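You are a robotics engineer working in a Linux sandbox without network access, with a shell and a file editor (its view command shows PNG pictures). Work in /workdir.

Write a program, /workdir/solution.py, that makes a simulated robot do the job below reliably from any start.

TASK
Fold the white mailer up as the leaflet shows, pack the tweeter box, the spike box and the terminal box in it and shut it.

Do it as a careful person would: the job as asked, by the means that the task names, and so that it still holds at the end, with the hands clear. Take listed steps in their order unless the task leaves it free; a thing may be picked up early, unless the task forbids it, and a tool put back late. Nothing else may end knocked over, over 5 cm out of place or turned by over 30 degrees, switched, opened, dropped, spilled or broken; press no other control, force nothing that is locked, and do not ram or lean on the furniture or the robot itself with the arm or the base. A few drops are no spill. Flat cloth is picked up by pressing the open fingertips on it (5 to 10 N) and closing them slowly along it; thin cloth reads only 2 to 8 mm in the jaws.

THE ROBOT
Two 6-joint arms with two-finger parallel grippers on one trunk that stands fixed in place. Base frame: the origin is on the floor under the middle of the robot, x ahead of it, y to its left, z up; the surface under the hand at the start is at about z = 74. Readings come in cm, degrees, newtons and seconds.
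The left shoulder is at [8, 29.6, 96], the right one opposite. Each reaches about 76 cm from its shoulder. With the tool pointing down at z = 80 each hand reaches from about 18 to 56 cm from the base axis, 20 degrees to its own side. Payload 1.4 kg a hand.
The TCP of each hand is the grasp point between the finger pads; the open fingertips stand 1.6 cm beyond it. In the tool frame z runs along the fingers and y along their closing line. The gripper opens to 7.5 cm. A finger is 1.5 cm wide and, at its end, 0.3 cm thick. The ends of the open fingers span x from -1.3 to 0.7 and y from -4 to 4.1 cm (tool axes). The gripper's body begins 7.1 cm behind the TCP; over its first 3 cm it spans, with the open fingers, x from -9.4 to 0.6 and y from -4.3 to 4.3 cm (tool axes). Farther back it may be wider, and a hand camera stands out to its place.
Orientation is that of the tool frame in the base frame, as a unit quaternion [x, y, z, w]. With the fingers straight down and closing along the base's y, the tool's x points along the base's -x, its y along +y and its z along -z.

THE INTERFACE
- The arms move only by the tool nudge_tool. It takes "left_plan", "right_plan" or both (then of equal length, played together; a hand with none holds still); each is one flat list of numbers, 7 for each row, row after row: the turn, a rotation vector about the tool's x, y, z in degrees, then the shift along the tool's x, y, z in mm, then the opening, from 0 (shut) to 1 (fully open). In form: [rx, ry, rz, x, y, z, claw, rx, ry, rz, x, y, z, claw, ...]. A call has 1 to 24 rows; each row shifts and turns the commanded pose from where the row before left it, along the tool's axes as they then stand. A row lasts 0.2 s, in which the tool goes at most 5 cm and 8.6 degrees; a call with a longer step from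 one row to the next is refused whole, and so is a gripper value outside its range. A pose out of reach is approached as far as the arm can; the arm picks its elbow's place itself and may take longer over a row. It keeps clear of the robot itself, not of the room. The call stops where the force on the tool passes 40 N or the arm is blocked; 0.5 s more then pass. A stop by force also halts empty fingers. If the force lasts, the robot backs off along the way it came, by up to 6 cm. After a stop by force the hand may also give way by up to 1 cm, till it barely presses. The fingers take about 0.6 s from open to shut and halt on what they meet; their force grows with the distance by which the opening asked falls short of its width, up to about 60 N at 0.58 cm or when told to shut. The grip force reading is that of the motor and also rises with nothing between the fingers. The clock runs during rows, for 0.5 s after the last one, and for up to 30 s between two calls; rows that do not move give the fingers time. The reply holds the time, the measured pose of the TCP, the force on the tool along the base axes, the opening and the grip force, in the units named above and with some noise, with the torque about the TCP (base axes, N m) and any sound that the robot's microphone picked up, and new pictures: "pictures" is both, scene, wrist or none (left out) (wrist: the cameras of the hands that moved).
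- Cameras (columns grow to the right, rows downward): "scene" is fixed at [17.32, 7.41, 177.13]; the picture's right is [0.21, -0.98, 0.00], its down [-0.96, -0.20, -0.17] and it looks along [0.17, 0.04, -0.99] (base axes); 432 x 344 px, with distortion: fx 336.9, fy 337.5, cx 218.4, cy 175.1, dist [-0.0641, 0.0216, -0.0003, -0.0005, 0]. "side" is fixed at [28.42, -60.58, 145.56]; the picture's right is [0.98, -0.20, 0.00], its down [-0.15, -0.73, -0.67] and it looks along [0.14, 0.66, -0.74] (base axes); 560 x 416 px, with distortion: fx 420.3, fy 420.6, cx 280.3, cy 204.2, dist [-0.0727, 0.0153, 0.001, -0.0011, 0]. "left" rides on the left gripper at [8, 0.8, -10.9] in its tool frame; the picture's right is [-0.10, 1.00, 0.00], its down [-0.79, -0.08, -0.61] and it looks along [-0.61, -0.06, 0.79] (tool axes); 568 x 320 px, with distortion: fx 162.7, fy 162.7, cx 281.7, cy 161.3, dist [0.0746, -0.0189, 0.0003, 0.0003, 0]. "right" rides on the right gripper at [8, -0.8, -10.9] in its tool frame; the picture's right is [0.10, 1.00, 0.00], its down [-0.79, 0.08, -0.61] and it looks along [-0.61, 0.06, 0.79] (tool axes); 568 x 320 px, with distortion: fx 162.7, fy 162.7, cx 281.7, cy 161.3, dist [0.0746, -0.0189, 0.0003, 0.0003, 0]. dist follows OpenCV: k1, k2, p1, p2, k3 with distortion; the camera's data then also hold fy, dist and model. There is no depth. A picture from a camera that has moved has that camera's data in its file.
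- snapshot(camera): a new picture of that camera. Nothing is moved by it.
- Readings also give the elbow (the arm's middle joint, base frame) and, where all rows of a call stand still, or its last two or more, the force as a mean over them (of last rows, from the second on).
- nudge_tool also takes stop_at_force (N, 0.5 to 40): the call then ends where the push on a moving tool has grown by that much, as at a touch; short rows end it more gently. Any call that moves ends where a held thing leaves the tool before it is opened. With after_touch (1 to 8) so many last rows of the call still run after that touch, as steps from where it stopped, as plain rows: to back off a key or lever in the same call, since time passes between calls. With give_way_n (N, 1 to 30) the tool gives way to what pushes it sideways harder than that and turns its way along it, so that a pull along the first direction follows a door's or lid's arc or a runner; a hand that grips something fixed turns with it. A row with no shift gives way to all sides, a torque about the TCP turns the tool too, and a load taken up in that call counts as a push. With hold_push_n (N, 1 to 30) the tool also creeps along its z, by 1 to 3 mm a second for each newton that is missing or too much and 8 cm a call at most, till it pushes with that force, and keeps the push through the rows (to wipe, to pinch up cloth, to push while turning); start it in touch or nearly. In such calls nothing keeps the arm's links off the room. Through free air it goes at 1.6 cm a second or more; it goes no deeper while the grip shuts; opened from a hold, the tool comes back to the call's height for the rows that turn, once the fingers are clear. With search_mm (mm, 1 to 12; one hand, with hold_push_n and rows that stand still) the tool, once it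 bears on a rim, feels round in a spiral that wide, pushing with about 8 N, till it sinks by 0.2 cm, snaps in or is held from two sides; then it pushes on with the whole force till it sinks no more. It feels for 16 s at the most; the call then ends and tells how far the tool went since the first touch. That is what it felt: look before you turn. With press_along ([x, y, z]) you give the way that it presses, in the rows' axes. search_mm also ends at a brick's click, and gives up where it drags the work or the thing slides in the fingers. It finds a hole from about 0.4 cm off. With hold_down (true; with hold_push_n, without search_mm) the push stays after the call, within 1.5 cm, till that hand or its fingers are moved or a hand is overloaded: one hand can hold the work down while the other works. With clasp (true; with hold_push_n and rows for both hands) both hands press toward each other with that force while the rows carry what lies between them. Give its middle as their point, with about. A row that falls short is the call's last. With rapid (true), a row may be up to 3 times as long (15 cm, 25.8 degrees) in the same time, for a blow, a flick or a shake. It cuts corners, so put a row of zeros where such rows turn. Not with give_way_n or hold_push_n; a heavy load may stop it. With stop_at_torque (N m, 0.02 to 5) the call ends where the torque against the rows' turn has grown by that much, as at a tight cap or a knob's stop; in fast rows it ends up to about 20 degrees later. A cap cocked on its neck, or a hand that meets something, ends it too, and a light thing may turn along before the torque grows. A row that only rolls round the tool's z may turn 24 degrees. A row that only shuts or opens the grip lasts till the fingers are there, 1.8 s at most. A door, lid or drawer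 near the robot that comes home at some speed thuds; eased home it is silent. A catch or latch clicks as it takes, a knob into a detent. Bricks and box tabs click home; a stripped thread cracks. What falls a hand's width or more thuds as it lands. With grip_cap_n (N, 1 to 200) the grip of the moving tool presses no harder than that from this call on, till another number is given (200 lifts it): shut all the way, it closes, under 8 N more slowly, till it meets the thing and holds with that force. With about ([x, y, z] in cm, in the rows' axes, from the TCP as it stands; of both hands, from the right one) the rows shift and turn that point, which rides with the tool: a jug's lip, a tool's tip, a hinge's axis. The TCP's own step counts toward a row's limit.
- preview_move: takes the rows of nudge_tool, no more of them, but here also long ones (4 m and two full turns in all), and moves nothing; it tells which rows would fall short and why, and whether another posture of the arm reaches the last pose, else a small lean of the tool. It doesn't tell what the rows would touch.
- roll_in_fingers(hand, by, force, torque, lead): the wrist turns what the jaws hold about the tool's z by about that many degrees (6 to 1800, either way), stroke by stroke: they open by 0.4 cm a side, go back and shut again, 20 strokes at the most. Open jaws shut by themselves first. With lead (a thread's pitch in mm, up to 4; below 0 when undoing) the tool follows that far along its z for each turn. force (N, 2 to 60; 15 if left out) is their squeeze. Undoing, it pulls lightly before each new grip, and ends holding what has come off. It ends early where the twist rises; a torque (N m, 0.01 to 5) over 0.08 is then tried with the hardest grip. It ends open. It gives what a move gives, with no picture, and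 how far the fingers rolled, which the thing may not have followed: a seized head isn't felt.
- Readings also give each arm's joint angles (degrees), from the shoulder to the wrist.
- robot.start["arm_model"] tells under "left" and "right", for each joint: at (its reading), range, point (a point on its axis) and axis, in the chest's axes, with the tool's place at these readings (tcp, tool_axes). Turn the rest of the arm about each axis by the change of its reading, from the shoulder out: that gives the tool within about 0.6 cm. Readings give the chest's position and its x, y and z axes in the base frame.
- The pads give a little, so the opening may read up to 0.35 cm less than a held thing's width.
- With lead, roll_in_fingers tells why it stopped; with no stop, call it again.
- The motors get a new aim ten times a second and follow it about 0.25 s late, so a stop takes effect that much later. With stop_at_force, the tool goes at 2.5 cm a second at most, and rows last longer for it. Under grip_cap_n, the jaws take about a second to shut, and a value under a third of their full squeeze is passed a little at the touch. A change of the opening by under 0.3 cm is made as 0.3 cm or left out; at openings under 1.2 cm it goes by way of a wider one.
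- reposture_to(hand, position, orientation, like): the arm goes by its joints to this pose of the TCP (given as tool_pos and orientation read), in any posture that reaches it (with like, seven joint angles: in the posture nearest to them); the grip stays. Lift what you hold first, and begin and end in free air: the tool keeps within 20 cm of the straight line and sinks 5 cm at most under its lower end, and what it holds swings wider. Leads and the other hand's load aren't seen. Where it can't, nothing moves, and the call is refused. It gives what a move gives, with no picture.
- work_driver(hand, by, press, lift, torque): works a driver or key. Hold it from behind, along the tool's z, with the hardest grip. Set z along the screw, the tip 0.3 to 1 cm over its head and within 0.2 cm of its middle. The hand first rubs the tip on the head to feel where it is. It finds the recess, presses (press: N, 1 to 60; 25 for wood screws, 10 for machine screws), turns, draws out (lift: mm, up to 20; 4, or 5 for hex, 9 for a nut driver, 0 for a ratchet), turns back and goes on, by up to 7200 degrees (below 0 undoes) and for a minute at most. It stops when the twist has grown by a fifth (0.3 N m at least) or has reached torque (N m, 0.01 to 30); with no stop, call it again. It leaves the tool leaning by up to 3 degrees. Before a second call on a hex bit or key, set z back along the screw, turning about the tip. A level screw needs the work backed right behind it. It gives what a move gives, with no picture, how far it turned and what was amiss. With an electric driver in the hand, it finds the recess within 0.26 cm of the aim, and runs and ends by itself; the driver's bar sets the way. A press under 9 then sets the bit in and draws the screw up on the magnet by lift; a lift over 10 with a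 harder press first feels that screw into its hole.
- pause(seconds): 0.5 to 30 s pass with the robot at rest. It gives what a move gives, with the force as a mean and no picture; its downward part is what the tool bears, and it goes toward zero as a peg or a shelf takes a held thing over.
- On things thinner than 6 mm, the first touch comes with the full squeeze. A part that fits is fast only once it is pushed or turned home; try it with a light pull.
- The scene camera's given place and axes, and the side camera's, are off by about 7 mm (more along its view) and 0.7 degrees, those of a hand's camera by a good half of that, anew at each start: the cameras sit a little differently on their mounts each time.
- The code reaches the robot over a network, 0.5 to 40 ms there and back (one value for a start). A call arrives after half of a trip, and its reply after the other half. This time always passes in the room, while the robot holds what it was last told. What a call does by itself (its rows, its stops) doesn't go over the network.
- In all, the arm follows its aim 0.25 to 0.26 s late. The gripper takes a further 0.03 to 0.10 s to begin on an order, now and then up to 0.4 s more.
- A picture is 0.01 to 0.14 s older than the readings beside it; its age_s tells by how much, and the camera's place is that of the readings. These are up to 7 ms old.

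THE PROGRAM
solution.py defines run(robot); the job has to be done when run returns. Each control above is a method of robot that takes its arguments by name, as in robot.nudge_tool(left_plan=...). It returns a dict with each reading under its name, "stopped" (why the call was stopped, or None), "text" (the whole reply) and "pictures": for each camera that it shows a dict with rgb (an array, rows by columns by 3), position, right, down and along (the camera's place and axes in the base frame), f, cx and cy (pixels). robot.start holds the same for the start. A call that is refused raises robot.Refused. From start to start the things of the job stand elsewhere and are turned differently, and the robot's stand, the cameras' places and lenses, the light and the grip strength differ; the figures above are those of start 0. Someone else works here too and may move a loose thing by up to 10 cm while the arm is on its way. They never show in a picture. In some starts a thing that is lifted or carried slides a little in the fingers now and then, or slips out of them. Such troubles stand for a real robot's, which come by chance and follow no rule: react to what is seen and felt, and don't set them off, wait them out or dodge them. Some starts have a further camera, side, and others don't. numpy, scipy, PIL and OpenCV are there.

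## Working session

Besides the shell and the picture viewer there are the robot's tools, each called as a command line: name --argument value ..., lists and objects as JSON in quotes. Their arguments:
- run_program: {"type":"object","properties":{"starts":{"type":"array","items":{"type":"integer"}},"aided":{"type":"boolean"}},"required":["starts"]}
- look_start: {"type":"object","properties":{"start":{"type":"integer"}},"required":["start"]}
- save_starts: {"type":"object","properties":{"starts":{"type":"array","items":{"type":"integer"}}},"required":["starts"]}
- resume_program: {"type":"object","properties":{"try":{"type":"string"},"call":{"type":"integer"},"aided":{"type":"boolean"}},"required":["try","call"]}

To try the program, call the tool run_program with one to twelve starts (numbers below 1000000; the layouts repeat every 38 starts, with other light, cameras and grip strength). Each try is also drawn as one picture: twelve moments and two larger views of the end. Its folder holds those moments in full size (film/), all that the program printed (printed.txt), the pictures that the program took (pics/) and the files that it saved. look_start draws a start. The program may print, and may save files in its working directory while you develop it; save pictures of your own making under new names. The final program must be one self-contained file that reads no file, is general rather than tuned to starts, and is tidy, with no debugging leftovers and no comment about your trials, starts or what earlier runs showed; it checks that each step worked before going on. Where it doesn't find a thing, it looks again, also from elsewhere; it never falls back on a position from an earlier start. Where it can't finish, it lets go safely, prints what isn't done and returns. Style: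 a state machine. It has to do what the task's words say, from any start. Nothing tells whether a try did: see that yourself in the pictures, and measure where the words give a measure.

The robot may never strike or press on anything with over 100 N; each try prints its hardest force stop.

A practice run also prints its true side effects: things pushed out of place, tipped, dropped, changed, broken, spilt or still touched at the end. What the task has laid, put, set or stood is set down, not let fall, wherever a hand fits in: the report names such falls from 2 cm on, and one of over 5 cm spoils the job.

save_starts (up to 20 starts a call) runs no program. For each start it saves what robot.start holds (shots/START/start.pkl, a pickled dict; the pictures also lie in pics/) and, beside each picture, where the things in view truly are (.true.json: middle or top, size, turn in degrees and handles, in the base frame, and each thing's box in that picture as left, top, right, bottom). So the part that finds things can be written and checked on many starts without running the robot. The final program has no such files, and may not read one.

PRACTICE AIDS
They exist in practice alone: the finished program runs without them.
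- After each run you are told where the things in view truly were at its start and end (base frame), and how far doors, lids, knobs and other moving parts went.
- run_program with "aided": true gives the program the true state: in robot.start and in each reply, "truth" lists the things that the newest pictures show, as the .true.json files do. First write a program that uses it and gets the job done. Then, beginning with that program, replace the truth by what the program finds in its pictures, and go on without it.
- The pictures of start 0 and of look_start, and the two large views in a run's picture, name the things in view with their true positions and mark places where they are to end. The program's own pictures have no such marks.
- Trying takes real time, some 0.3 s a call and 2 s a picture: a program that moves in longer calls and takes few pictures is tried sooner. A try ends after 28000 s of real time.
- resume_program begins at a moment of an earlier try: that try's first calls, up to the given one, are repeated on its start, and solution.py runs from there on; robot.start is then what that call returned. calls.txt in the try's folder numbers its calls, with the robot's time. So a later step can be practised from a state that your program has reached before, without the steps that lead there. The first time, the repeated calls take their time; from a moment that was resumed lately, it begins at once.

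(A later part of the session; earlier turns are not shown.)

```bash
cd /workdir; cat src/job.py src/plan.py exp/harness.py
```

```text
WALLS = {-1: "front", 1: "back"}
TRAY = grid(np.arange(-9, 9.1, 0.5), np.arange(-5.5, 5.6, 0.5), CARD)
LOOKOUTS = [ASIDE, gazing(40, 36, 98, 0, 0, 0), gazing(33, 20, 103, 20, 20, 0), gazing(26, 48, 95, -120, 20, 60)]


class GiveUp(Exception):
    """The job cannot be finished."""


class Job:
    """A state machine: after each step the cameras look again, and what they show decides the next state."""

    def __init__(self, robot):
        self.rig = Rig(robot)
        self.eyes = Eyes(self.rig)
        self.plan, self.pose, self.views = None, None, []
        self.folds = dict.fromkeys(PANELS, 0.0)
        self.loose = {}
        self.boxes, self.packed, self.held = {}, {}, None
        self.felt, self.locked = Counter(), set()
        self.tries = Counter()

    def run(self):
        while state := self.next_state():
            name, *arguments = state
            key = (name, *(a for a in arguments if isinstance(a, (str, int))))
            self.tries[key] += 1
            if self.tries[key] > 6:
                raise GiveUp(f"{name.replace('_', ' ')} failed again and again")
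            self.enter(name, arguments)

    def enter(self, name, arguments):
        try:
            getattr(self, name)(*arguments)
        except (Trouble, self.rig.robot.Refused) as trouble:
            print(f"{name.replace('_', ' ')}: {trouble}")
            self.recover()
        if self.plan:
            self.look()

    def next_state(self):
        folds = self.folds
        if not self.plan:
            return ("survey",)
        if min(folds["front"], folds["back"]) < 72 and not self.locked:
            if max(folds["front"], folds["back"]) < 60 and not self.lies_at(self.plan.across, 2.5, 6):
                return self.clearing("turning") or ("turn_blank",)
            return self.clearing("walls") or (("raise_front",) if folds["front"] < 10 else ("raise_back",) if self.tuck_height() < 1.6
                                              else ("stand_back",) if folds["back"] < 72 else ("stand_front",))
        if not self.locked and not self.lies_at(self.plan.facing, 1.8, 4):
            return self.clearing("sliding") or ("slide",)
        for side in (s for s in HANDS[::-1] if s not in self.locked):
            if min(folds[f"{side} {wall} ear"] for wall in WALLS.values()) < 65:
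                return self.clearing("sides") or ("turn_ears", side)
        for side in (s for s in HANDS[::-1] if s not in self.locked):
            return self.clearing("sides") or ("roll_side", side)
        for name in (n for n in GOODS if n not in self.packed):
            return ("seek", name) if name not in self.boxes else self.clearing("packing") or ("pack", name)
        if folds["lid"] > 84:
            return None
        if folds["tuck"] < 45:
            return ("bend_tuck",)
        for side in HANDS:
            if folds[f"{side} wing"] < 85:
                return ("turn_wing", side)
        return ("shut",)

    # What is known of the table

    def lies_at(self, goal, distance, angle):
        return (np.array(gap(self.pose, goal)) < (distance, angle)).all()

    def tuck_height(self):
        return apply(panel_frames(self.folds)["tuck"], [0, 31.3, 0])[2]

    def bench(self):
        return Bench(self.rig, self.plan.table, placed(self.pose, self.folds), self.boxes)

    def clearing(self, stage):
        bench, (now, later) = self.bench(), self.plan.needs(stage, self.pose)
        for name in self.boxes:
            move = self.tries["park", name] + self.tries["draw", name] < 6 and bench.clearing(name, now, later, stage == "packing")
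            if move:
                return move[0], name, move[1:]
        return None

    def look(self):
        self.views = self.eyes.look(*self.eyes.fixed, *HANDS)
        self.follow_mailer()
        self.rig.work, self.loose = self.pose, {}
        self.follow_boxes(self.views)

    def follow_mailer(self):
        self.pose, self.folds = track_mailer(self.views, self.pose, self.folds, self.loose)

    def follow_boxes(self, views):
        bench, table = self.bench(), self.plan.table
        for name in GOODS:
            found = name not in self.packed and find_box(views, bench.frames, name, CELLS, (table.inside > 0) & (table.room > 0))
            if np.ndim(found):
                self.boxes[name] = bench.laid(name, found)

    def sight_box(self, hand, name):
        """From above a box, looks until it lies still; gives its pose, turned as near as may be to the known one."""
        known, last = self.boxes[name], None
        for _ in range(5):
            around = known[:3, 3] + grid(np.arange(-12, 12.1, 0.75), np.arange(-12, 12.1, 0.75), 0)
            found = find_box(self.eyes.look(hand), placed(self.pose, self.folds), name, around)
            if found is None:
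                del self.boxes[name]
                raise Trouble(f"the {name} is not where it was")
            found = min((found @ frame(turn(Z, a)) for a in like_turns(name)), key=lambda pose: gap(pose, known)[1])
            if last is not None and gap(found, last)[0] < 0.35:
                self.boxes[name] = found
                if gap(found, known)[0] < 2 and gap(found, known)[1] < 12:
                    return found
                break
            last = found
        raise Trouble(f"the {name} has moved")

    def recover(self):
        """Sets down what is held, lets go, and takes both hands up and out of the way."""
        rig = self.rig
        rig.work = np.eye(4)
        try:
            if self.held and holds(rig, *self.held[:2]):
                hand, name, T = self.held
                rig.travel({hand: [shifted(rig.pose(hand), z=3), shifted(T, z=10), shifted(T, z=3)]})
                set_down(rig, hand, name, T, JAWS)
            self.held = None
            for hand, arm in rig.arms.items():
                here = rig.pose(hand)
                if here[2, 3] < REST[2, 3] - 3:
                    rig.move({hand: [here, arm.opening + 1.5, shifted(here, z=min(12, REST[2, 3] - here[2, 3]))]}, step=2, grip_cap_n=200)
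            rest(rig, *HANDS)
        except (Trouble, rig.robot.Refused) as trouble:
            print(f"letting go: {trouble}")

    # The states

    def survey(self):
        rig, eyes = self.rig, self.eyes
        rig.travel({hand: mirrored(ASIDE, hand) for hand in HANDS}, 0)
        fixed, close = eyes.look(*eyes.fixed), []
        blank = search_blank(fixed, (15, 65), (-30, 35), np.arange(0, 360, 4))
        blank = fit_mailer(fixed[:1], blank, {}, {}, (8, 4, 3))[0]
        for T in CALIBRATION_POSES:
            rig.travel({hand: mirrored(T, hand) for hand in HANDS})
            close += eyes.look(*HANDS)
        rest(rig, *HANDS)
        self.pose = eyes.calibrate(close, fixed, blank)
        self.plan = Plan(Table(fixed + close, self.pose), self.pose)
        self.follow_boxes(fixed + close)

    def seek(self, name):
        for T in LOOKOUTS:
            self.rig.travel({hand: inverse(self.rig.work) @ mirrored(T, hand) for hand in HANDS})
            self.follow_boxes(self.eyes.look(*self.eyes.fixed, *HANDS))
            if name in self.boxes:
                break
        rest(self.rig, *HANDS)

    def pick_up(self, hand, name, grip):
        self.rig.work = np.eye(4)
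        hover(self.rig, hand, self.boxes[name] @ grip)
        T = self.sight_box(hand, name) @ grip
        self.held = hand, name, T
        return take(self.rig, hand, name, T)

    def park(self, name, move):
        hand, grip, put = move
        put = shifted(put, z=self.pick_up(hand, name, grip))
        self.rig.travel({hand: self.bench().carrying(hand, self.held[2], put)})
        set_down(self.rig, hand, name, put, JAWS)
        self.held, self.boxes[name] = None, put @ inverse(grip)
        lift_off(self.rig, hand, 6)
        rest(self.rig, hand)

    def draw(self, name, move):
        self.rig.work = np.eye(4)
        wipe(self.rig, dict([move]), 3)

    def turn_blank(self):
        start, self.pose = self.plan.drags(self.pose)[:2]
        self.loose = {"pose": 6}
        drag_blank(self.rig, start, self.pose, self.plan.table.front)

    def raise_front(self):
        self.loose = {"front": 20}
        self.felt["front"] = pry_front(self.rig, self.plan.n)

    def raise_back(self):
        self.loose = {"back": 10, "lid": 5}
        self.felt["back"] = pry_back(self.rig, self.plan.n)

    def stand_back(self):
        self.loose = {"back": 84, "lid": -19}
        fold_back(self.rig, self.plan.n, self.felt["back"], self.folds["back"] > 45)

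    def stand_front(self):
        self.loose = {"front": 85}
        fold_front(self.rig, self.plan.n, self.felt["front"])

    def slide(self):
        self.loose, self.pose = {"pose": 6}, self.plan.facing
        slide_by_front_wall(self.rig, self.plan.n, self.folds["front"], self.pose)

    def turn_ears(self, side):
        hold_for_side(self.rig, SIDES[side])
        for e, wall in WALLS.items():
            if self.folds[f"{side} {wall} ear"] < 65:
                self.loose[f"{side} {wall} ear"] = 85
                fold_ear(self.rig, SIDES[side], e)
        rest(self.rig, side)
        leave_the_tray(self.rig, SIDES[side])

    def roll_side(self, side):
        rig, s = self.rig, SIDES[side]
        hold_for_side(rig, s)
        if self.folds[f"{side} inner"] < 12:
            self.loose = {f"{side} inner": 25}
            self.felt[side] = pry_side(rig, s)
            rest(rig, side)
            self.look()
        if self.folds[f"{side} inner"] >= 12:
            self.loose = {f"{side} {part}": 90 for part in ("outer", "top", "inner")}
            roll_side(rig, s, self.felt[side])
            if lock_side(rig, s, self.felt[side]):
                self.locked.add(side)
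            rest(rig, side)
        leave_the_tray(rig, s)

    def pack(self, name):
        rig, choice = self.rig, self.bench().packing_grip(name, self.boxes[name])
        if not choice:
            raise Trouble(f"no hand can take the {name}")
        hand, grip = choice
        high, lean = self.pick_up(hand, name, grip), math.degrees(math.acos(-grip[2, 2]))
        rig.travel({hand: self.bench().carrying(hand, self.held[2], self.pose @ shifted(beside_the_tray(SIDES[hand], lean), z=-3))})
        rig.work = self.pose
        put_in_the_tray(rig, hand, name, lean, high)
        self.held, self.packed[name] = None, self.boxes.pop(name)

    def bend_tuck(self):
        self.loose = {"tuck": 57, "lid": -19}
        crease_tuck(self.rig, 1, self.folds["lid"])

    def turn_wing(self, side):
        self.loose = {f"{side} wing": 95, "lid": -14}
        fold_wing(self.rig, SIDES[side], self.folds["lid"])

    def shut(self):
        self.loose = {"lid": 90, "tuck": 88}
        shut_lid(self.rig, 1, self.folds["lid"], self.folds["tuck"])


def rectangle(half, y0, y1):
    return np.array([(-half, y0, 0), (half, y0, 0), (half, y1, 0), (-half, y1, 0)], float)


def between(poses, count=9):
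    return [blend(A, B, s) for A, B in zip(poses, poses[1:]) for s in np.linspace(0, 1, count)]


class Plan:
    """Where the mailer lies for each stage: across the robot for its long walls, then facing it for all the rest."""
    STAGES = ("turning", "walls", "sliding", "sides", "packing")

    def __init__(self, table, blank):
        self.table = table
        self.n = -1 if abs(wrap(yaw_of(blank) + 10)) < 90 else 1
        self.across = max((level(x, 3 * self.n, 90 + 90 * self.n) for x in np.arange(np.clip(table.front + 10.5, 36, 42), 42.5)),
                          key=lambda pose: self.room(pose) - 0.1 * abs(pose[0, 3] - 40))
        self.facing = level(np.clip(table.front + 10, 40, 41.5), 0, -90)

    def room(self, pose):
        """How far, up to 3 cm, the flat blank keeps from what stands round it."""
        return min(value_at(self.table.room, apply(pose, EDGES)).min(), 3)

    def drags(self, pose):
        """The poses by way of which the flat blank is turned across, clear of what stands round it."""
        if gap(pose, self.across)[1] < 53:
            return [pose, self.across]

        def way(shares):
            shift = (self.across - pose)[:2, 3] * (np.array(shares) - 0.5)
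            return [pose, shifted(blend(pose, self.across, 0.5), *shift), self.across]

        def worth(shares):
            return np.mean([self.room(T) for T in between(way(shares))]) - 0.1 * np.abs(np.array(shares) - 0.5).sum()

        return way(max(((a, b) for a in np.linspace(0, 1, 5) for b in np.linspace(0, 1, 5)), key=worth))

    def needs(self, stage, pose):
        """The cells of the table that card and hands pass low over: in this stage, and from this stage on."""
        k = self.STAGES.index(stage)
        across, facing = pose if k in (1, 2) else self.across, pose if k > 2 else self.facing
        cells = [blank_cells(between(self.drags(pose))) if k == 0 else None,
                 blank_cells([across]) | cells_under([apply(across, rectangle(6, -22.5, 38.5))]),
                 cells_under(apply(T, r) for T in between([across, facing], 13) for r in (rectangle(25.3, -6, 6), rectangle(15.4, -8, 8))),
                 cells_under(apply(facing, r) for r in (rectangle(26.5, -14.5, 14.5), rectangle(37.5, -3.5, 6.7))),
                 cells_under([apply(facing, rectangle(17, -14, 20))])]
        return cells[k], np.any(cells[k:], 0)


def drag_spots(rig, poses, edge):
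    """Two places on the flat blank, far apart and over the table, that the hands can follow through the poses."""
    spots = grid(np.arange(-24, 25.0), np.arange(-12, 31.0), CARD).reshape(-1, 3)
    depth = np.array([depth_inside(outline, spots) for outline in OUTLINES.values()])
    size = np.array([np.linalg.norm(o - o.mean(0), axis=1).mean() for o in OUTLINES.values()])[depth.argmax(0)]
    spots, size = spots[depth.max(0) > 1.6], size[depth.max(0) > 1.6]
    places = np.array([apply(T, spots) for T in between(poses, 5)])
    reach = [np.linalg.norm((places - arm.kin.points[0])[..., :2], axis=2) for arm in rig.arms.values()]
    left, right = (np.min([52 - r.max(0), r.min(0) - 24, 2 * (places[..., 0].min(0) - max(edge + 1.5, 26))], 0) for r in reach)
    apart = (places[:, :, None, 1] - places[:, None, :, 1]).min(0)
    score = np.minimum(np.minimum(left[:, None], right), np.minimum(apart - 14, 2))
    score -= 5 * (size[:, None] + size) / (np.linalg.norm(spots[:, None] - spots, axis=2) + 1)
    return dict(zip(HANDS, spots[list(np.unravel_index(score.argmax(), score.shape))]))


def wipe(rig, ways, force):
    """Sets shut fingers on the first pose of each way and takes what lies under them along, pushing with a force."""
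    rig.travel({hand: shifted(way[0], z=4) for hand, way in ways.items()}, 0)
    rig.move({hand: shifted(way[0], z=-0.3) for hand, way in ways.items()}, step=1)
    push = dict(hold_push_n=force, press_along=[float(v) for v in rig.pose(next(iter(ways)))[:3, :3].T @ -Z])
    rig.move({hand: [shifted(T, z=-0.3) for T in way[:1] * 4 + way] for hand, way in ways.items()}, step=4.5, **push)
    for _ in range(2):
        misses = {hand: (apply(way[-1], [0, 0, TIP]) - rig.tip(hand)) * [1, 1, 0] for hand, way in ways.items()}
        if max(np.linalg.norm(miss) for miss in misses.values()) > 1:
            rig.move({hand: shifted(rig.aim(hand), *miss) for hand, miss in misses.items()}, step=1, **push)
    rig.move({hand: shifted(rig.pose(hand), z=7) for hand in ways}, step=2)
    rest(rig, *ways)


def drag_blank(rig, start, goal, edge):
    """Slides and turns the flat blank with a fingertip of each hand."""
    rig.work, ways = np.eye(4), {}
    spots = drag_spots(rig, [start, goal], edge)
    longest = max(np.linalg.norm(apply(goal, spot) - apply(start, spot)) for spot in spots.values())
    for hand, spot in spots.items():
        out = unit(rig.arms[hand].outward(apply(blend(start, goal, 0.5), spot)) + SIDES[hand] * Y)
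        ways[hand] = [standing(apply(T, spot), aimed(leaning(out, 15), -out)) for T in between([start, goal], min(20, int(longest / 1.2) + 2))]
    wipe(rig, ways, 4)


import pickle, os, sys, time, io, glob, traceback
np.set_printoptions(precision=2, suppress=True, linewidth=170)
import builtins
say = builtins.print
def print(*a, file=None, **k):
    if file: return say(*a, file=file)
    with open('out.txt', 'a') as f: say(*a, file=f)
SHORT = lambda n: n[13:].replace(' wall top', ' top').replace('lid wing', 'wing').replace(' wall', '').replace(' flap', '')
TINY = lambda n: n.replace('left ', 'L').replace('right ', 'R').replace(' ear', 'E').replace('front', 'f').replace('back', 'b') if ' ' in n else n
def truth_pose(T):
    A = [(0, 0)]; B = [T['']['centre'][:2]]
    for n in ('front', 'back', 'left outer', 'right outer'):
        if n in T: A.append(PANELS[n][1]); B.append(T[n]['pivot'][:2])
    A = np.array(A, float); B = np.array(B); a = A - A.mean(0); c = B - B.mean(0)
    th = np.degrees(np.arctan2((a[:, 0] * c[:, 1] - a[:, 1] * c[:, 0]).sum(), (a * c).sum())) if len(A) > 2 else T['']['yaw']
    R = turn(Z, th); return frame(R, np.r_[B.mean(0) - R[:2, :2] @ A.mean(0), 74])
def true_now(job, *cams):
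    job.rig.truth = {}
    for c in cams or ('scene',): job.rig.call('snapshot', camera=c)
    T = {SHORT(n): t for n, t in job.rig.truth.items() if n.startswith('white mailer')}
    return job.G @ truth_pose(T), {n: t['now'] for n, t in T.items() if 'now' in t}
def xyz(T): return '(%.1f %.1f %.0f)' % (T[0, 3], T[1, 3], yaw_of(T))
class DevRig(Rig):
    n = 0; t = 0
    def call(s, control, **a):
        r = Rig.call(s, control, **a); s.n += 1; s.t = r.get('time_s', s.t)
        if control == 'snapshot':
            s.pics = getattr(s, 'pics', 0) + 1
            for t in r.get('truth') or (): s.truth[t['name']] = t
        if control == 'nudge_tool':
            for l in r['text'].split('\n'):
                if not re.match(r"(time_s|stops so|chest|(left|right)(_| joints allow))", l) or "click" in l: print('  >>%d' % s.n, re.sub(r'approached as far as the arm can|\(1 is at the shoulder\)|\(the readings are.*', '', l)[:130])
        with open('log.txt', 'a') as f:
            print(s.n, '%.1f' % s.t, control, {k: v for k, v in a.items() if not k.endswith('_plan')} or '', *('%s tip %s aim %s F %s g %.1f |' % (h[0], s.tip(h).round(1), apply(s.aim(h), [0, 0, TIP]).round(1), s.force(h).round(0), s.arms[h].opening) for h in HANDS if h + '_plan' in a), file=f)
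        return r
class Pickler(pickle.Pickler):
    def persistent_id(s, o):
        if o is s.robot: return 'robot'
        if isinstance(o, type) and globals().get(o.__name__) is o and o.__module__ == Job.__module__: return o.__name__
class Unpickler(pickle.Unpickler):
    def persistent_load(s, i): return s.robot if i == 'robot' else globals()[i]
def packed_view(v): return {**v.__dict__, 'rgb': cv2.imencode('.png', (v.rgb - 4).astype(np.uint8))[1]}
class DevJob(Job):
    G = None; looks = 0; shown = {}
    def __init__(s, robot):
        Job.__init__(s, robot); s.rig.__class__ = DevRig; s.rig.truth = {}
    def enter(s, name, args):
        views, s.views = s.views, []
        for A in s.rig.arms.values(): A.errors.views = []
        with open('ck_%d.pkl' % s.rig.n, 'wb') as f: p = Pickler(f); p.robot = s.rig.robot; p.dump(s)
        s.views = views; s.state = name
        print('#%d t=%.0f %s %s' % (s.rig.n, s.rig.t, name, ' '.join(a for a in args if isinstance(a, str))), args[1][0] + ' ' + xyz(args[1][2] @ inverse(args[1][1])) if name == 'park' else '', flush=True)
        if name in STOP_AT or s.rig.n > LAST_CALL: raise GiveUp('stop')
        Job.enter(s, name, args)
    def survey(s):
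        Job.survey(s); t = s.plan.table; print('   table', t.front, t.right, t.left, 'n', s.plan.n, xyz(s.plan.across), xyz(s.pose), list(s.eyes.fixed))
    def look(s):
        s.rig.truth = {}; old = dict(s.boxes); Job.look(s); o = ''
        for n in GOODS:
            t = s.rig.truth.get(n)
            if t and s.G is not None:
                P = s.G @ level(*t['centre'][:2], t['yaw'])
                if n in s.packed:
                    if s.state == 'pack': o += ' %s in %s z%.1f' % (n[:2], xyz(inverse(s.pose) @ P), t['centre'][2] - 74)
                elif n not in s.boxes or gap(P, s.boxes[n])[0] > 1: o += ' %s MISSEEN %s true %s' % (n[:2], xyz(s.boxes[n]) if n in s.boxes else None, xyz(P))
            if n in s.boxes and (n not in old or gap(old[n], s.boxes[n])[0] > 1.2): o += ' %s now %s' % (n[:2], xyz(s.boxes[n]))
        if o: print('  ', o)
    def follow_mailer(s):
        T = {SHORT(n): t for n, t in s.rig.truth.items() if n.startswith('white mailer')}; M = folds = None
        if '' in T:
            M = truth_pose(T)
            if s.G is None: s.G = s.pose @ inverse(M)
            M = s.G @ M; folds = {**getattr(s, 'true_folds', s.folds), **{n: a for n, a in s.loose.items() if n != 'pose'}, **{n: t['now'] for n, t in T.items() if 'now' in t}}; s.true_folds = folds
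        pickle.dump(dict(views=[packed_view(v) for v in s.views], pose=s.pose, folds=s.folds, loose=s.loose, state=s.state, M=M, true=folds, seen=list(T), locked=set(s.locked)), open('look_%03d.pkl' % s.rig.n, 'wb'))
        before = s.pose
        if TRUE_MAILER: s.pose, s.folds = M, folds
        else: Job.follow_mailer(s)
        new = {n: a for n, a in s.folds.items() if abs(a - s.shown.get(n, 0)) > 2.5}; s.shown = {**s.shown, **new}
        o = ' '.join('%s=%.0f' % (TINY(n), a) for n, a in new.items())
        if gap(before, s.pose)[0] > .3 or gap(before, s.pose)[1] > 1: o += ' moved ' + xyz(inverse(before) @ s.pose)
        if M is not None and not TRUE_MAILER:
            if gap(M, s.pose)[0] > .35 or gap(M, s.pose)[1] > 1.2: o += ' POSE ERR ' + xyz(inverse(M) @ s.pose)
            o += ''.join(' ERR %s %.0f/%.0f' % (TINY(n), s.folds[n], folds[n]) for n in s.loose if n in T and abs(s.folds[n] - folds[n]) > 6)
        if o: print('    ', o)
def run(robot):
    t0 = time.time()
    if RESUME:
        with open(glob.glob('/workdir/runs/%s/ck_%d.pkl' % RESUME)[0], 'rb') as f: u = Unpickler(f); u.robot = robot; job = u.load()
        job.tries = Counter(); PREPARE(job)
    else: job = DevJob(robot)
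    try: MAIN(job); print('DONE'); say('DONE')
    except GiveUp as e: print('GIVE UP', e); say('GIVE UP', e)
    print('t=%.0f real %.0f' % (job.rig.t, time.time() - t0))
TRUE_MAILER = True; RESUME = None; STOP_AT = (); LAST_CALL = 1200; PREPARE = lambda job: None; MAIN = lambda job: job.run()
```

```bash
cd /workdir; cat src/pack.py src/view.py src/eyes.py src/table.py
```

```text
SLOTS = {"spike box": (-5.85, -18, 0.0), "terminal box": (5.5, 18, 0.0), "tweeter box": (-0.2, 0, 0.5)}
GRIP_HEIGHT = 1.0
PACKING_LEANS = (24, 19, 29, 15, 33)
OPEN_FINGERS = np.array([(x, s * y, z) for s in (-1, 1) for x, y, z in ((0.7, 4.2, TIP), (-0.9, 4.2, TIP), (-2, 4.9, 0.4), (0.7, 4.9, 0.4))])


def like_turns(name):
    return (0, 90, 180, 270) if GOODS[name][0] == GOODS[name][1] else (0, 180)


def grips(name, leans, skews=(0,)):
    """Tool poses, in a box's own axes, that take it across its width: the likeliest first."""
    return [tip_at([0, 0, GOODS[name][2] - GRIP_HEIGHT], turn(Z, a + skew) @ aimed(leaning(X, lean), -X))
            for skew in skews for lean in leans for a in like_turns(name)]


def rim_of(name, pose):
    corners = footprint(name)
    return apply(pose, np.linspace(corners, np.roll(corners, -1, 0), 5).reshape(-1, 3))


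class Bench:
    """What is on the table at one moment, and which moves it leaves free. All poses are in the base frame."""

    def __init__(self, rig, table, frames, boxes):
        self.rig, self.table, self.frames, self.boxes = rig, table, frames, boxes
        outlines = [apply(F, outline) for F, outline in zip(frames, OUTLINES.values())]
        self.card = cells_under(outline for outline in outlines if outline[:, 2].min() < TABLE + 2)

    def card_gap(self, centres, radii):
        gaps = [np.hypot(np.maximum(0, -depth_inside(outline, p)), p[:, 2] - CARD / 2) - radii
                for outline, p in zip(OUTLINES.values(), (apply(inverse(F), centres) for F in self.frames))]
        return np.min(gaps)

    def reaches(self, hand, T, margin=2.0):
        """Whether the arm reaches a pose clear of the robot, the table, what stands on it and the mailer."""
        arm = self.rig.arms[hand]
        if arm.margin(arm.errors.read(T)) < margin or arm.body_clearance(T) < 0.6:
            return False
        centres, radii = (a[2:arm.kin.HAND + 6] for a in arm.kin.spheres(T))
        room = np.minimum(value_at(self.table.room, centres) - 1, centres[:, 2] - TABLE) - radii
        return room.min() > 0.4 and self.card_gap(centres, radii) > 0.7

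    def can_take(self, hand, name, T):
        """Whether the open hand can come down to a pose without touching another thing."""
        fingers = apply(T, OPEN_FINGERS)
        if any(depth_inside(apply(pose, footprint(other)), fingers).max() > -0.5 for other, pose in self.boxes.items() if other != name):
            return False
        if not (self.reaches(hand, T) and self.reaches(hand, shifted(T, z=5), 0.0)):
            return False
        return min(self.card_gap(fingers + Z * z, 0.0) for z in (0.6, 3, 6)) > 0.7

    def hands_for(self, pose):
        return HANDS if pose[1, 3] > 0 else HANDS[::-1]

    def packing_grip(self, name, pose):
        """A hand and a grip that hold the box as it must be held in the mailer, or None."""
        hand = self.hands_for(pose)[0]
        return next(((hand, G) for G in grips(name, PACKING_LEANS) if self.can_take(hand, name, pose @ G)), None)

    def spots(self, name, hand, busy):
        """Places where a box could lie, lengthwise to the arm and outside the busy cells: the best first."""
        out = (CELLS - self.rig.arms[hand].kin.points[0])[..., :2]
        reach, free = np.linalg.norm(out, axis=2), distance_from(busy)
        others = [np.linalg.norm(CELLS - pose[:3, 3], axis=2) - 6 for other, pose in self.boxes.items() if other != name]
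        slack = np.min([free - 0.5, self.table.inside + 0.5, self.table.room - 4, reach - 21, 60 - reach, *others], 0)
        worth = np.minimum(slack, 7) - 0.04 * np.linalg.norm(CELLS - self.boxes[name][:3, 3], axis=2) - 0.03 * np.abs(reach - 40)
        cells = np.argwhere(slack > 3.2)
        poses = (level(*CELLS[i, j, :2], math.degrees(math.atan2(*out[i, j, ::-1]))) for i, j in sorted(cells, key=lambda c: -worth[tuple(c)])[:400:3])
        return [pose for pose in poses if value_at(free, rim_of(name, pose)).min() > 1.4]

    def laid(self, name, pose):
        """A box's pose with the height of what it lies on."""
        return shifted(pose, z=TABLE + CARD * value_at(self.card, rim_of(name, pose)).any() - pose[2, 3])

    def takes(self, hand, name):
        """The grips by which a hand can lift a box at all."""
        every = grips(name, (24, 12, 34, 0, -15, 40, -30), (0, 12, -12, 24, -24))
        return list(islice((G for G in every if self.can_take(hand, name, self.boxes[name] @ G)), 6))

    def parking(self, name, busy):
        """A hand, its grip on a box and its pose to set that down outside the busy cells, or None."""
        for hand in self.hands_for(self.boxes[name]):
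            takes = self.takes(hand, name)
            for spot in self.spots(name, hand, busy)[:40] if takes else ():
                puts = ((G, self.laid(name, spot) @ frame(turn(Z, a)) @ G) for G in takes for a in like_turns(name))
                for G, put in puts if self.packing_grip(name, spot) else ():
                    if self.can_take(hand, name, put):
                        return hand, G, put
        return None

    def carrying(self, hand, start, goal):
        """The lowest way from above one pose to above another that keeps hand and box off the mailer."""
        for height in (3.5, 7, 11, 15):
            way = [shifted(start, z=height), shifted(goal, z=height)]
            if all(self.reaches(hand, T, -5) and self.card_gap(T[None, :3, 3] + 2 * Z, 4.5) > 0 for T in between(way)[1:-1]):
                return way + [shifted(goal, z=3)]
        return [shifted(start, z=7), mirrored(REST, hand), shifted(goal, z=7), shifted(goal, z=3)]

    def drawing(self, name, busy):
        """A hand and a way along which its fingertip can draw a box out of the busy cells and into reach, or None."""
        start = self.boxes[name][:3, 3]
        card = distance_from(self.card)
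        hand = self.hands_for(self.boxes[name])[0]
        out = self.rig.arms[hand].outward(start)
        for spot in sorted(self.spots(name, hand, busy), key=lambda spot: np.linalg.norm(spot[:3, 3] - start)):
            line = np.linspace(start, spot[:3, 3], 16)
            gaps = np.min([value_at(card, line) - 4.5] + [np.linalg.norm(line - pose[:3, 3], axis=1) - 8.5 for other, pose in self.boxes.items() if other != name], 0)
            if gaps.min() < min(0, gaps[0]) - 0.5:
                continue
            for lean in (15, 30, -15, 45, -30, 60):
                for roll in (0, 80, -80):
                    R = aimed(leaning(out, lean), turn(Z, roll) @ -out)
                    way = [standing(point + Z * GOODS[name][2], R) for point in line]
                    if all(self.reaches(hand, T) for T in way[::5] + [shifted(way[0], z=4)]):
                        return hand, way
        return None

    def clearing(self, name, now, later, must_grip):
        """The move, if any, that takes a box out of the cells that are needed, or makes it fit to be packed."""
        def clear_of(busy):
            return value_at(distance_from(busy), rim_of(name, self.boxes[name])).min() > 0

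        fit = self.packing_grip(name, self.boxes[name]) is not None
        if fit and clear_of(later):
            return None
        goals = [later]
        if not clear_of(now) or must_grip and not fit:
            flat = bool(self.frames[:, 2, 2].min() > 0.9)
            goals += [np.abs(CELLS[..., 1]) > 9] * flat + [now]
        if any(self.takes(hand, name) for hand in HANDS):
            return next((("park", *move) for move in (self.parking(name, busy) for busy in goals) if move), None)
        return next((("draw", *move) for move in (self.drawing(name, busy) for busy in (later, now, self.card)) if move), None)


def hover(rig, hand, T):
    rig.travel({hand: [shifted(T, z=10), shifted(T, z=5)]}, JAWS)


def take(rig, hand, name, T):
    """Comes down on a box, grips it and lifts it; gives how far above the planned pose it was gripped."""
    rig.move({hand: [shifted(T, z=4), shifted(T, z=0.6)]}, step=1.5)
    rig.settle(hand, T, 2, 0.15)
    rig.move({hand: [0] * 2}, grip_cap_n=25)
    high = rig.pose(hand)[2, 3] - T[2, 3]
    rig.move({hand: [0 if holds(rig, hand, name) else JAWS, shifted(rig.aim(hand), z=3.5)]}, step=1.5)
    check_held(rig, hand, name)
    return high


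def holds(rig, hand, name):
    return rig.arms[hand].claw == 0 and -0.7 < rig.arms[hand].opening - GOODS[name][1] < 1.2


def check_held(rig, hand, name):
    if not holds(rig, hand, name):
        raise Trouble(f"the {name} is not in the fingers")


def set_down(rig, hand, name, T, opening):
    rig.move({hand: shifted(T, z=0.8)}, step=1.5, carrying=True)
    check_held(rig, hand, name)
    rig.settle(hand, shifted(T, z=0.15), 2, 0.15)
    rig.move({hand: [opening] * 2}, grip_cap_n=200)


def beside_the_tray(s, lean=24):
    return tip_at([s * 24, -1, 6], aimed(leaning(Y, lean), -Y))


def put_in_the_tray(rig, hand, name, lean, high):
    """Takes the held box over the side wall and sets it down in its slot, the fingers leaning away from the near wall."""
    s, (x, tilt, drop), (_, width, tall) = SIDES[hand], SLOTS[name], GOODS[name]
    z = CARD + tall - GRIP_HEIGHT + high + drop + abs(cos_sin(tilt)[1]) * width / 2
    T = tip_at([x, 0.4, z], turn(Y, -tilt) @ aimed(leaning(Y, lean), -Y))
    rig.travel({hand: [shifted(beside_the_tray(s, lean), x=-s * 7, z=5), shifted(T, y=-0.5, z=9.5)]})
    check_held(rig, hand, name)
    rig.move({hand: shifted(T, z=3)}, step=2, carrying=True)
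    rig.settle(hand, shifted(T, z=2.5), 1, 0.15)
    set_down(rig, hand, name, T, width + 0.5)
    here = rig.aim(hand)
    rig.move({hand: [shifted(here, *-2 * here[:3, 2]), shifted(here, -1.5 * np.sign(tilt), -1, 10)]}, step=2)
    rest(rig, hand, by_way_of=[shifted(beside_the_tray(s), y=-2, z=8)])


TABLE = 74.0
ROBOT_PLATE = np.array([[-12.0, -47.0, 83.5], [17.0, 47.0, 89.5]])


def grid(xs, ys, z):
    return np.stack(np.meshgrid(xs, ys, [z], indexing="ij"), -1)[:, :, 0].astype(float)


def level(x, y, yaw):
    return frame(turn(Z, yaw), [x, y, TABLE])


def yaw_of(T):
    return math.degrees(math.atan2(T[1, 0], T[0, 0]))


def crosses_block(eye, points, block):
    """Whether the lines from the eye to the points pass through a block (its lowest and highest corner)."""
    ray = points - eye
    t = (np.asarray(block)[:, None] - eye) / np.where(np.abs(ray) < 1e-9, 1e-9, ray)
    return np.maximum(t.min(0).max(-1), 0.0) < np.minimum(t.max(0).min(-1), 1.0)


def gripper_blocks(opening):
    inner, wide = opening / 2 - 0.2, max(4.8, opening / 2 + 3.1)
    fingers = [[(back, s * inner, z0), (0.7, s * (inner + thick), z1)]
               for s in (-1, 1) for back, thick, z0, z1 in ((-2.2, 1.3, 0.3, 1.9), (-4.0, 2.2, -1.3, 0.3), (-8.5, 3.1, -6, -1.3))]
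    return fingers + [[(-9.4, -wide, -9.2), (0.9, wide, -4.6)], [(-7.6, -3.4, -17), (-1.0, 3.4, -9)]]


class View:
    """A picture, the camera's pose, and the parts of the robot that stand in its way."""

    def __init__(self, picture):
        self.focal = np.array([picture["f"], picture.get("fy", picture["f"])], float)
        self.centre = np.array([picture["cx"], picture["cy"]], float)
        self.lens = np.array(picture.get("dist", np.zeros(5)), float)
        axes = np.array([picture["right"], picture["down"], picture["along"]], float).T
        self.given = self.pose = frame(Rot.from_matrix(axes).as_matrix(), picture["position"])
        self.rgb = np.asarray(picture["rgb"], np.float32) + 4
        self.size = np.array(self.rgb.shape[1::-1])
        self.blocks, self.spheres = [(np.eye(4), ROBOT_PLATE)], []
        self.wood = np.array([0.37, 0.03])

    def project(self, points, pose=None):
        pose = self.pose if pose is None else pose
        p = (points - pose[:3, 3]) @ pose[:3, :3]
        x, y = (p[..., k] / np.maximum(p[..., 2], 0.5) for k in (0, 1))
        k1, k2, p1, p2, k3 = self.lens
        r = np.minimum(x * x + y * y, 4.2)
        scale = 1 + r * (k1 + r * (k2 + r * k3))
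        return np.stack([x * scale + 2 * p1 * x * y + p2 * (r + 2 * x * x),
                         y * scale + 2 * p2 * x * y + p1 * (r + 2 * y * y)], -1) * self.focal + self.centre

    def sees(self, points):
        """Which points lie in the picture and are not hidden by the robot."""
        shape, points, eye = points.shape[:-1], points.reshape(-1, 3), self.pose[:3, 3]
        pixels, ray = self.project(points), points - eye
        seen = (ray @ self.pose[:3, 2] > 1) & (pixels > 1).all(1) & (pixels < self.size - 2).all(1)
        for T, block in self.blocks:
            seen &= ~crosses_block(apply(inverse(T), eye), apply(inverse(T), points), block)
        for centres, radii in self.spheres:
            v, length = centres - eye, np.linalg.norm(ray, axis=1, keepdims=True)
            along = ray @ v.T / length
            seen &= ~(((v * v).sum(1) - along ** 2 < radii ** 2) & (along > 0) & (along < length)).any(1)
        return seen.reshape(shape)

    def looks_down_on(self, points):
        ray = self.pose[:3, 3] - points
        return ray[..., 2] > 0.3 * np.linalg.norm(ray, axis=-1)

    def sample(self, pixels, image=None):
        image = self.rgb if image is None else image
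        flat = pixels.reshape(-1, pixels.shape[-2], 2).astype(np.float32)
        values = cv2.remap(image, flat, None, cv2.INTER_LINEAR, borderMode=cv2.BORDER_REPLICATE)
        return values.reshape(pixels.shape[:-1] + image.shape[2:])

    def tint(self, rgb):
        """How much redder and how much greener than the table's wood colours are."""
        r, g, b = np.moveaxis(np.log(rgb), -1, 0)
        return r - b - self.wood[0], 2 * g - r - b - self.wood[1]

    def unlike_wood(self, rgb):
        red, green = self.tint(rgb)
        return np.clip((np.hypot(red, 0.7 * green) - 0.06) / 0.2, 0, 1)

    def balance(self):
        """Takes the colour of the wood, as this camera shows it, from the picture."""
        points = grid(np.arange(34, 59, 1.0), np.arange(-40, 56, 1.0), TABLE)
        rgb = self.sample(self.project(points))[self.sees(points)]
        red, green = self.tint(rgb[(rgb.max(1) > 60) & (rgb.max(1) < 255)])
        near = (np.abs(red) < 0.18) & (np.abs(green) < 0.12)
        if near.sum() > 100:
            near &= red > np.percentile(red[near], 80) - 0.08
            self.wood = self.wood + [np.median(red[near]), np.median(green[near])]

    def materials(self, points):
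        """Which of the points show wood, which show card, and which are seen at all."""
        rgb, seen = self.sample(self.project(points)), self.sees(points) & self.looks_down_on(points)
        red, green = self.tint(rgb)
        light = rgb.max(-1)
        glare = light > 257
        wood = seen & (light > 45) & (red > np.where(glare, -0.22, -0.12)) & (red < 0.22) & (np.abs(green) < np.where(glare, 0.25, 0.11))
        card = seen & (light > 95) & ~wood & (red < -0.17) & (red > -0.55) & (np.abs(green) < 0.14)
        return np.array([wood, card, seen], np.float32)


def mirrored(T, hand):
    """A pose given for the left hand, as it is for this hand."""
    flip = np.diag([1.0, -SIDES[hand], 1.0, 1.0])
    return flip @ T @ flip


def gazing(x, y, z, heading, lean, roll):
    return frame(turn(turn(Z, heading) @ -Y, lean) @ turn(Z, roll) @ aimed(-Z, -X), [x, y, z])


ASIDE = frame(turn(Z, 35) @ aimed(leaning(X, 15), -X), [27, 45, 101])
CALIBRATION_POSES = [gazing(*numbers) for numbers in (
    (42, 22, 84, 150, 15, -30), (51, 18, 87, 45, 25, -30), (36, 27, 84, 30, 50, -135), (32, 23, 87, -90, 0, -135),
    (45, 6, 90, -60, 80, -135), (34, 11, 90, -15, 75, -75), (44, 33, 86, -30, 65, -60), (48, 25, 87, -75, 55, -75),
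    (37, 12, 82, -105, 55, -75), (35, 23, 84, -60, 75, 30), (38, 5, 97, -45, 45, 60), (38, 12, 82, -135, 35, 45))]


class Eyes:
    """Takes pictures and knows where the cameras truly are."""

    def __init__(self, rig):
        self.rig = rig
        self.fixed = {camera: View(picture).given for camera, picture in rig.robot.start["pictures"].items() if camera not in HANDS}

    def look(self, *cameras):
        self.rig.call("pause", seconds=0.5)
        views = []
        for camera in cameras:
            view = View(self.rig.call("snapshot", camera=camera)["pictures"][camera])
            view.camera, view.arms = camera, {hand: (arm.reading, arm.opening) for hand, arm in self.rig.arms.items()}
            views.append(self.place(view))
        return views

    def place(self, view):
        """Gives a view the best known pose of its camera and of the arms."""
        view.blocks, view.spheres = view.blocks[:1], []
        view.pose = self.fixed.get(view.camera)
        for hand, (reading, opening) in view.arms.items():
            arm = self.rig.arms[hand]
            tool = arm.errors.true(reading)
            centres, radii = arm.kin.spheres(tool)
            if hand == view.camera:
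                view.pose = arm.errors.camera(reading, view.given)
                view.blocks += [(tool, block) for block in gripper_blocks(opening)]
                centres, radii = centres[arm.kin.HAND:], radii[arm.kin.HAND:]
            view.spheres.append((centres, radii + 1.0))
        view.balance()
        return view

    def calibrate(self, hand_views, fixed_views, blank):
        """Learns the arms' errors and the cameras' places from views of the flat blank; gives the blank's pose."""
        arms = [arm.errors for arm in self.rig.arms.values()]
        for reaches in ((22, 14, 8, 4, 3), (6, 3, 3)):
            for errors in arms:
                errors.views = []
            for view in hand_views:
                information, share = fit_camera(self.place(view), blank, reaches)
                if share > 0.45:
                    self.rig.arms[view.camera].errors.add_view(view.arms[view.camera][0], view.given, inverse(blank) @ view.pose, information)
            blank, misfit = fit_arms(arms, blank)
        if misfit > 2.0 or min(len(errors.views) for errors in arms) < 6:
            raise Trouble("the hands' views of the blank do not agree")
        for view in fixed_views:
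            view.pose = view.given
            fit_camera(view, blank, (16, 8, 4, 3), (0.005, 0.3))
            self.fixed[view.camera] = view.pose
        for view in hand_views + fixed_views:
            self.place(view)
        return blank


CELLS = grid(np.arange(0, 96.0), np.arange(-75, 86.0), TABLE)
COLUMN = 8.5


def cells_under(outlines):
    """Marks the cells of the table that any of the outlines covers."""
    mask = np.zeros(CELLS.shape[:2], np.uint8)
    for outline in outlines:
        cv2.fillPoly(mask, [np.round((outline - CELLS[0, 0])[:, 1::-1] * 16).astype(np.int32)], 1, shift=4)
    return mask > 0


def blank_cells(poses):
    return cells_under(apply(pose, outline) for pose in poses for outline in OUTLINES.values())


def distance_from(mask):
    """For each cell, how far off the nearest marked one is; below 0 inside the marks."""
    outside, inside = (cv2.distanceTransform(m.astype(np.uint8), cv2.DIST_L2, 5) for m in (~mask, mask))
    return np.clip(np.where(mask, 0.5 - inside, outside - 0.5), -99, 99)


def value_at(field, points):
    i, j = (np.clip(np.round(points[..., k] - CELLS[0, 0, k]).astype(int), 0, field.shape[k] - 1) for k in (0, 1))
    return field[i, j]


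def run_round(good, start):
    """First and last index of the unbroken run of true values about an index."""
    bad = np.flatnonzero(~np.r_[False, good, False]) - 1
    return bad[bad < start].max() + 1, bad[bad > start].min() - 1


class Table:
    """The wooden top: its edges, and what stands on it or beside it and must be left alone."""

    def __init__(self, views, blank):
        wood, _, seen = np.sum([view.materials(CELLS) for view in views], 0)
        self.known = (seen > 0) & (distance_from(blank_cells([blank])) > 1.5)
        self.bare = self.known & (wood > 0.45 * seen)
        x, y = CELLS[:, 0, 0], CELLS[0, :, 1]
        middle = (y > -36) & (y < 56)
        rows = self.bare[:, middle].sum(1) >= np.maximum(0.55 * self.known[:, middle].sum(1), 5)
        self.front = x[run_round(rows, np.searchsorted(x, 50))[0]] - 0.5
        middle = (x > self.front + 2) & (x < 62)
        columns = self.bare[middle].sum(0) >= 0.4 * self.known[middle].sum(0)
        self.right, self.left = y[list(run_round(columns, np.searchsorted(y, 0)))] + [-0.5, 0.5]
        self.inside = np.minimum(CELLS[..., 0] - self.front, np.minimum(CELLS[..., 1] - self.right, self.left - CELLS[..., 1]))
        other = cv2.morphologyEx((self.known & ~self.bare & (self.inside > 2)).astype(np.uint8), cv2.MORPH_OPEN, np.ones((3, 3), np.uint8))
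        _, labels, sizes, _ = cv2.connectedComponentsWithStats(other)
        self.standing = (other > 0) & (sizes[labels, cv2.CC_STAT_AREA] > 200) | (CELLS[..., 1] > self.left + 1)
        self.room = distance_from(self.standing | (np.hypot(CELLS[..., 0], CELLS[..., 1]) < COLUMN))
```

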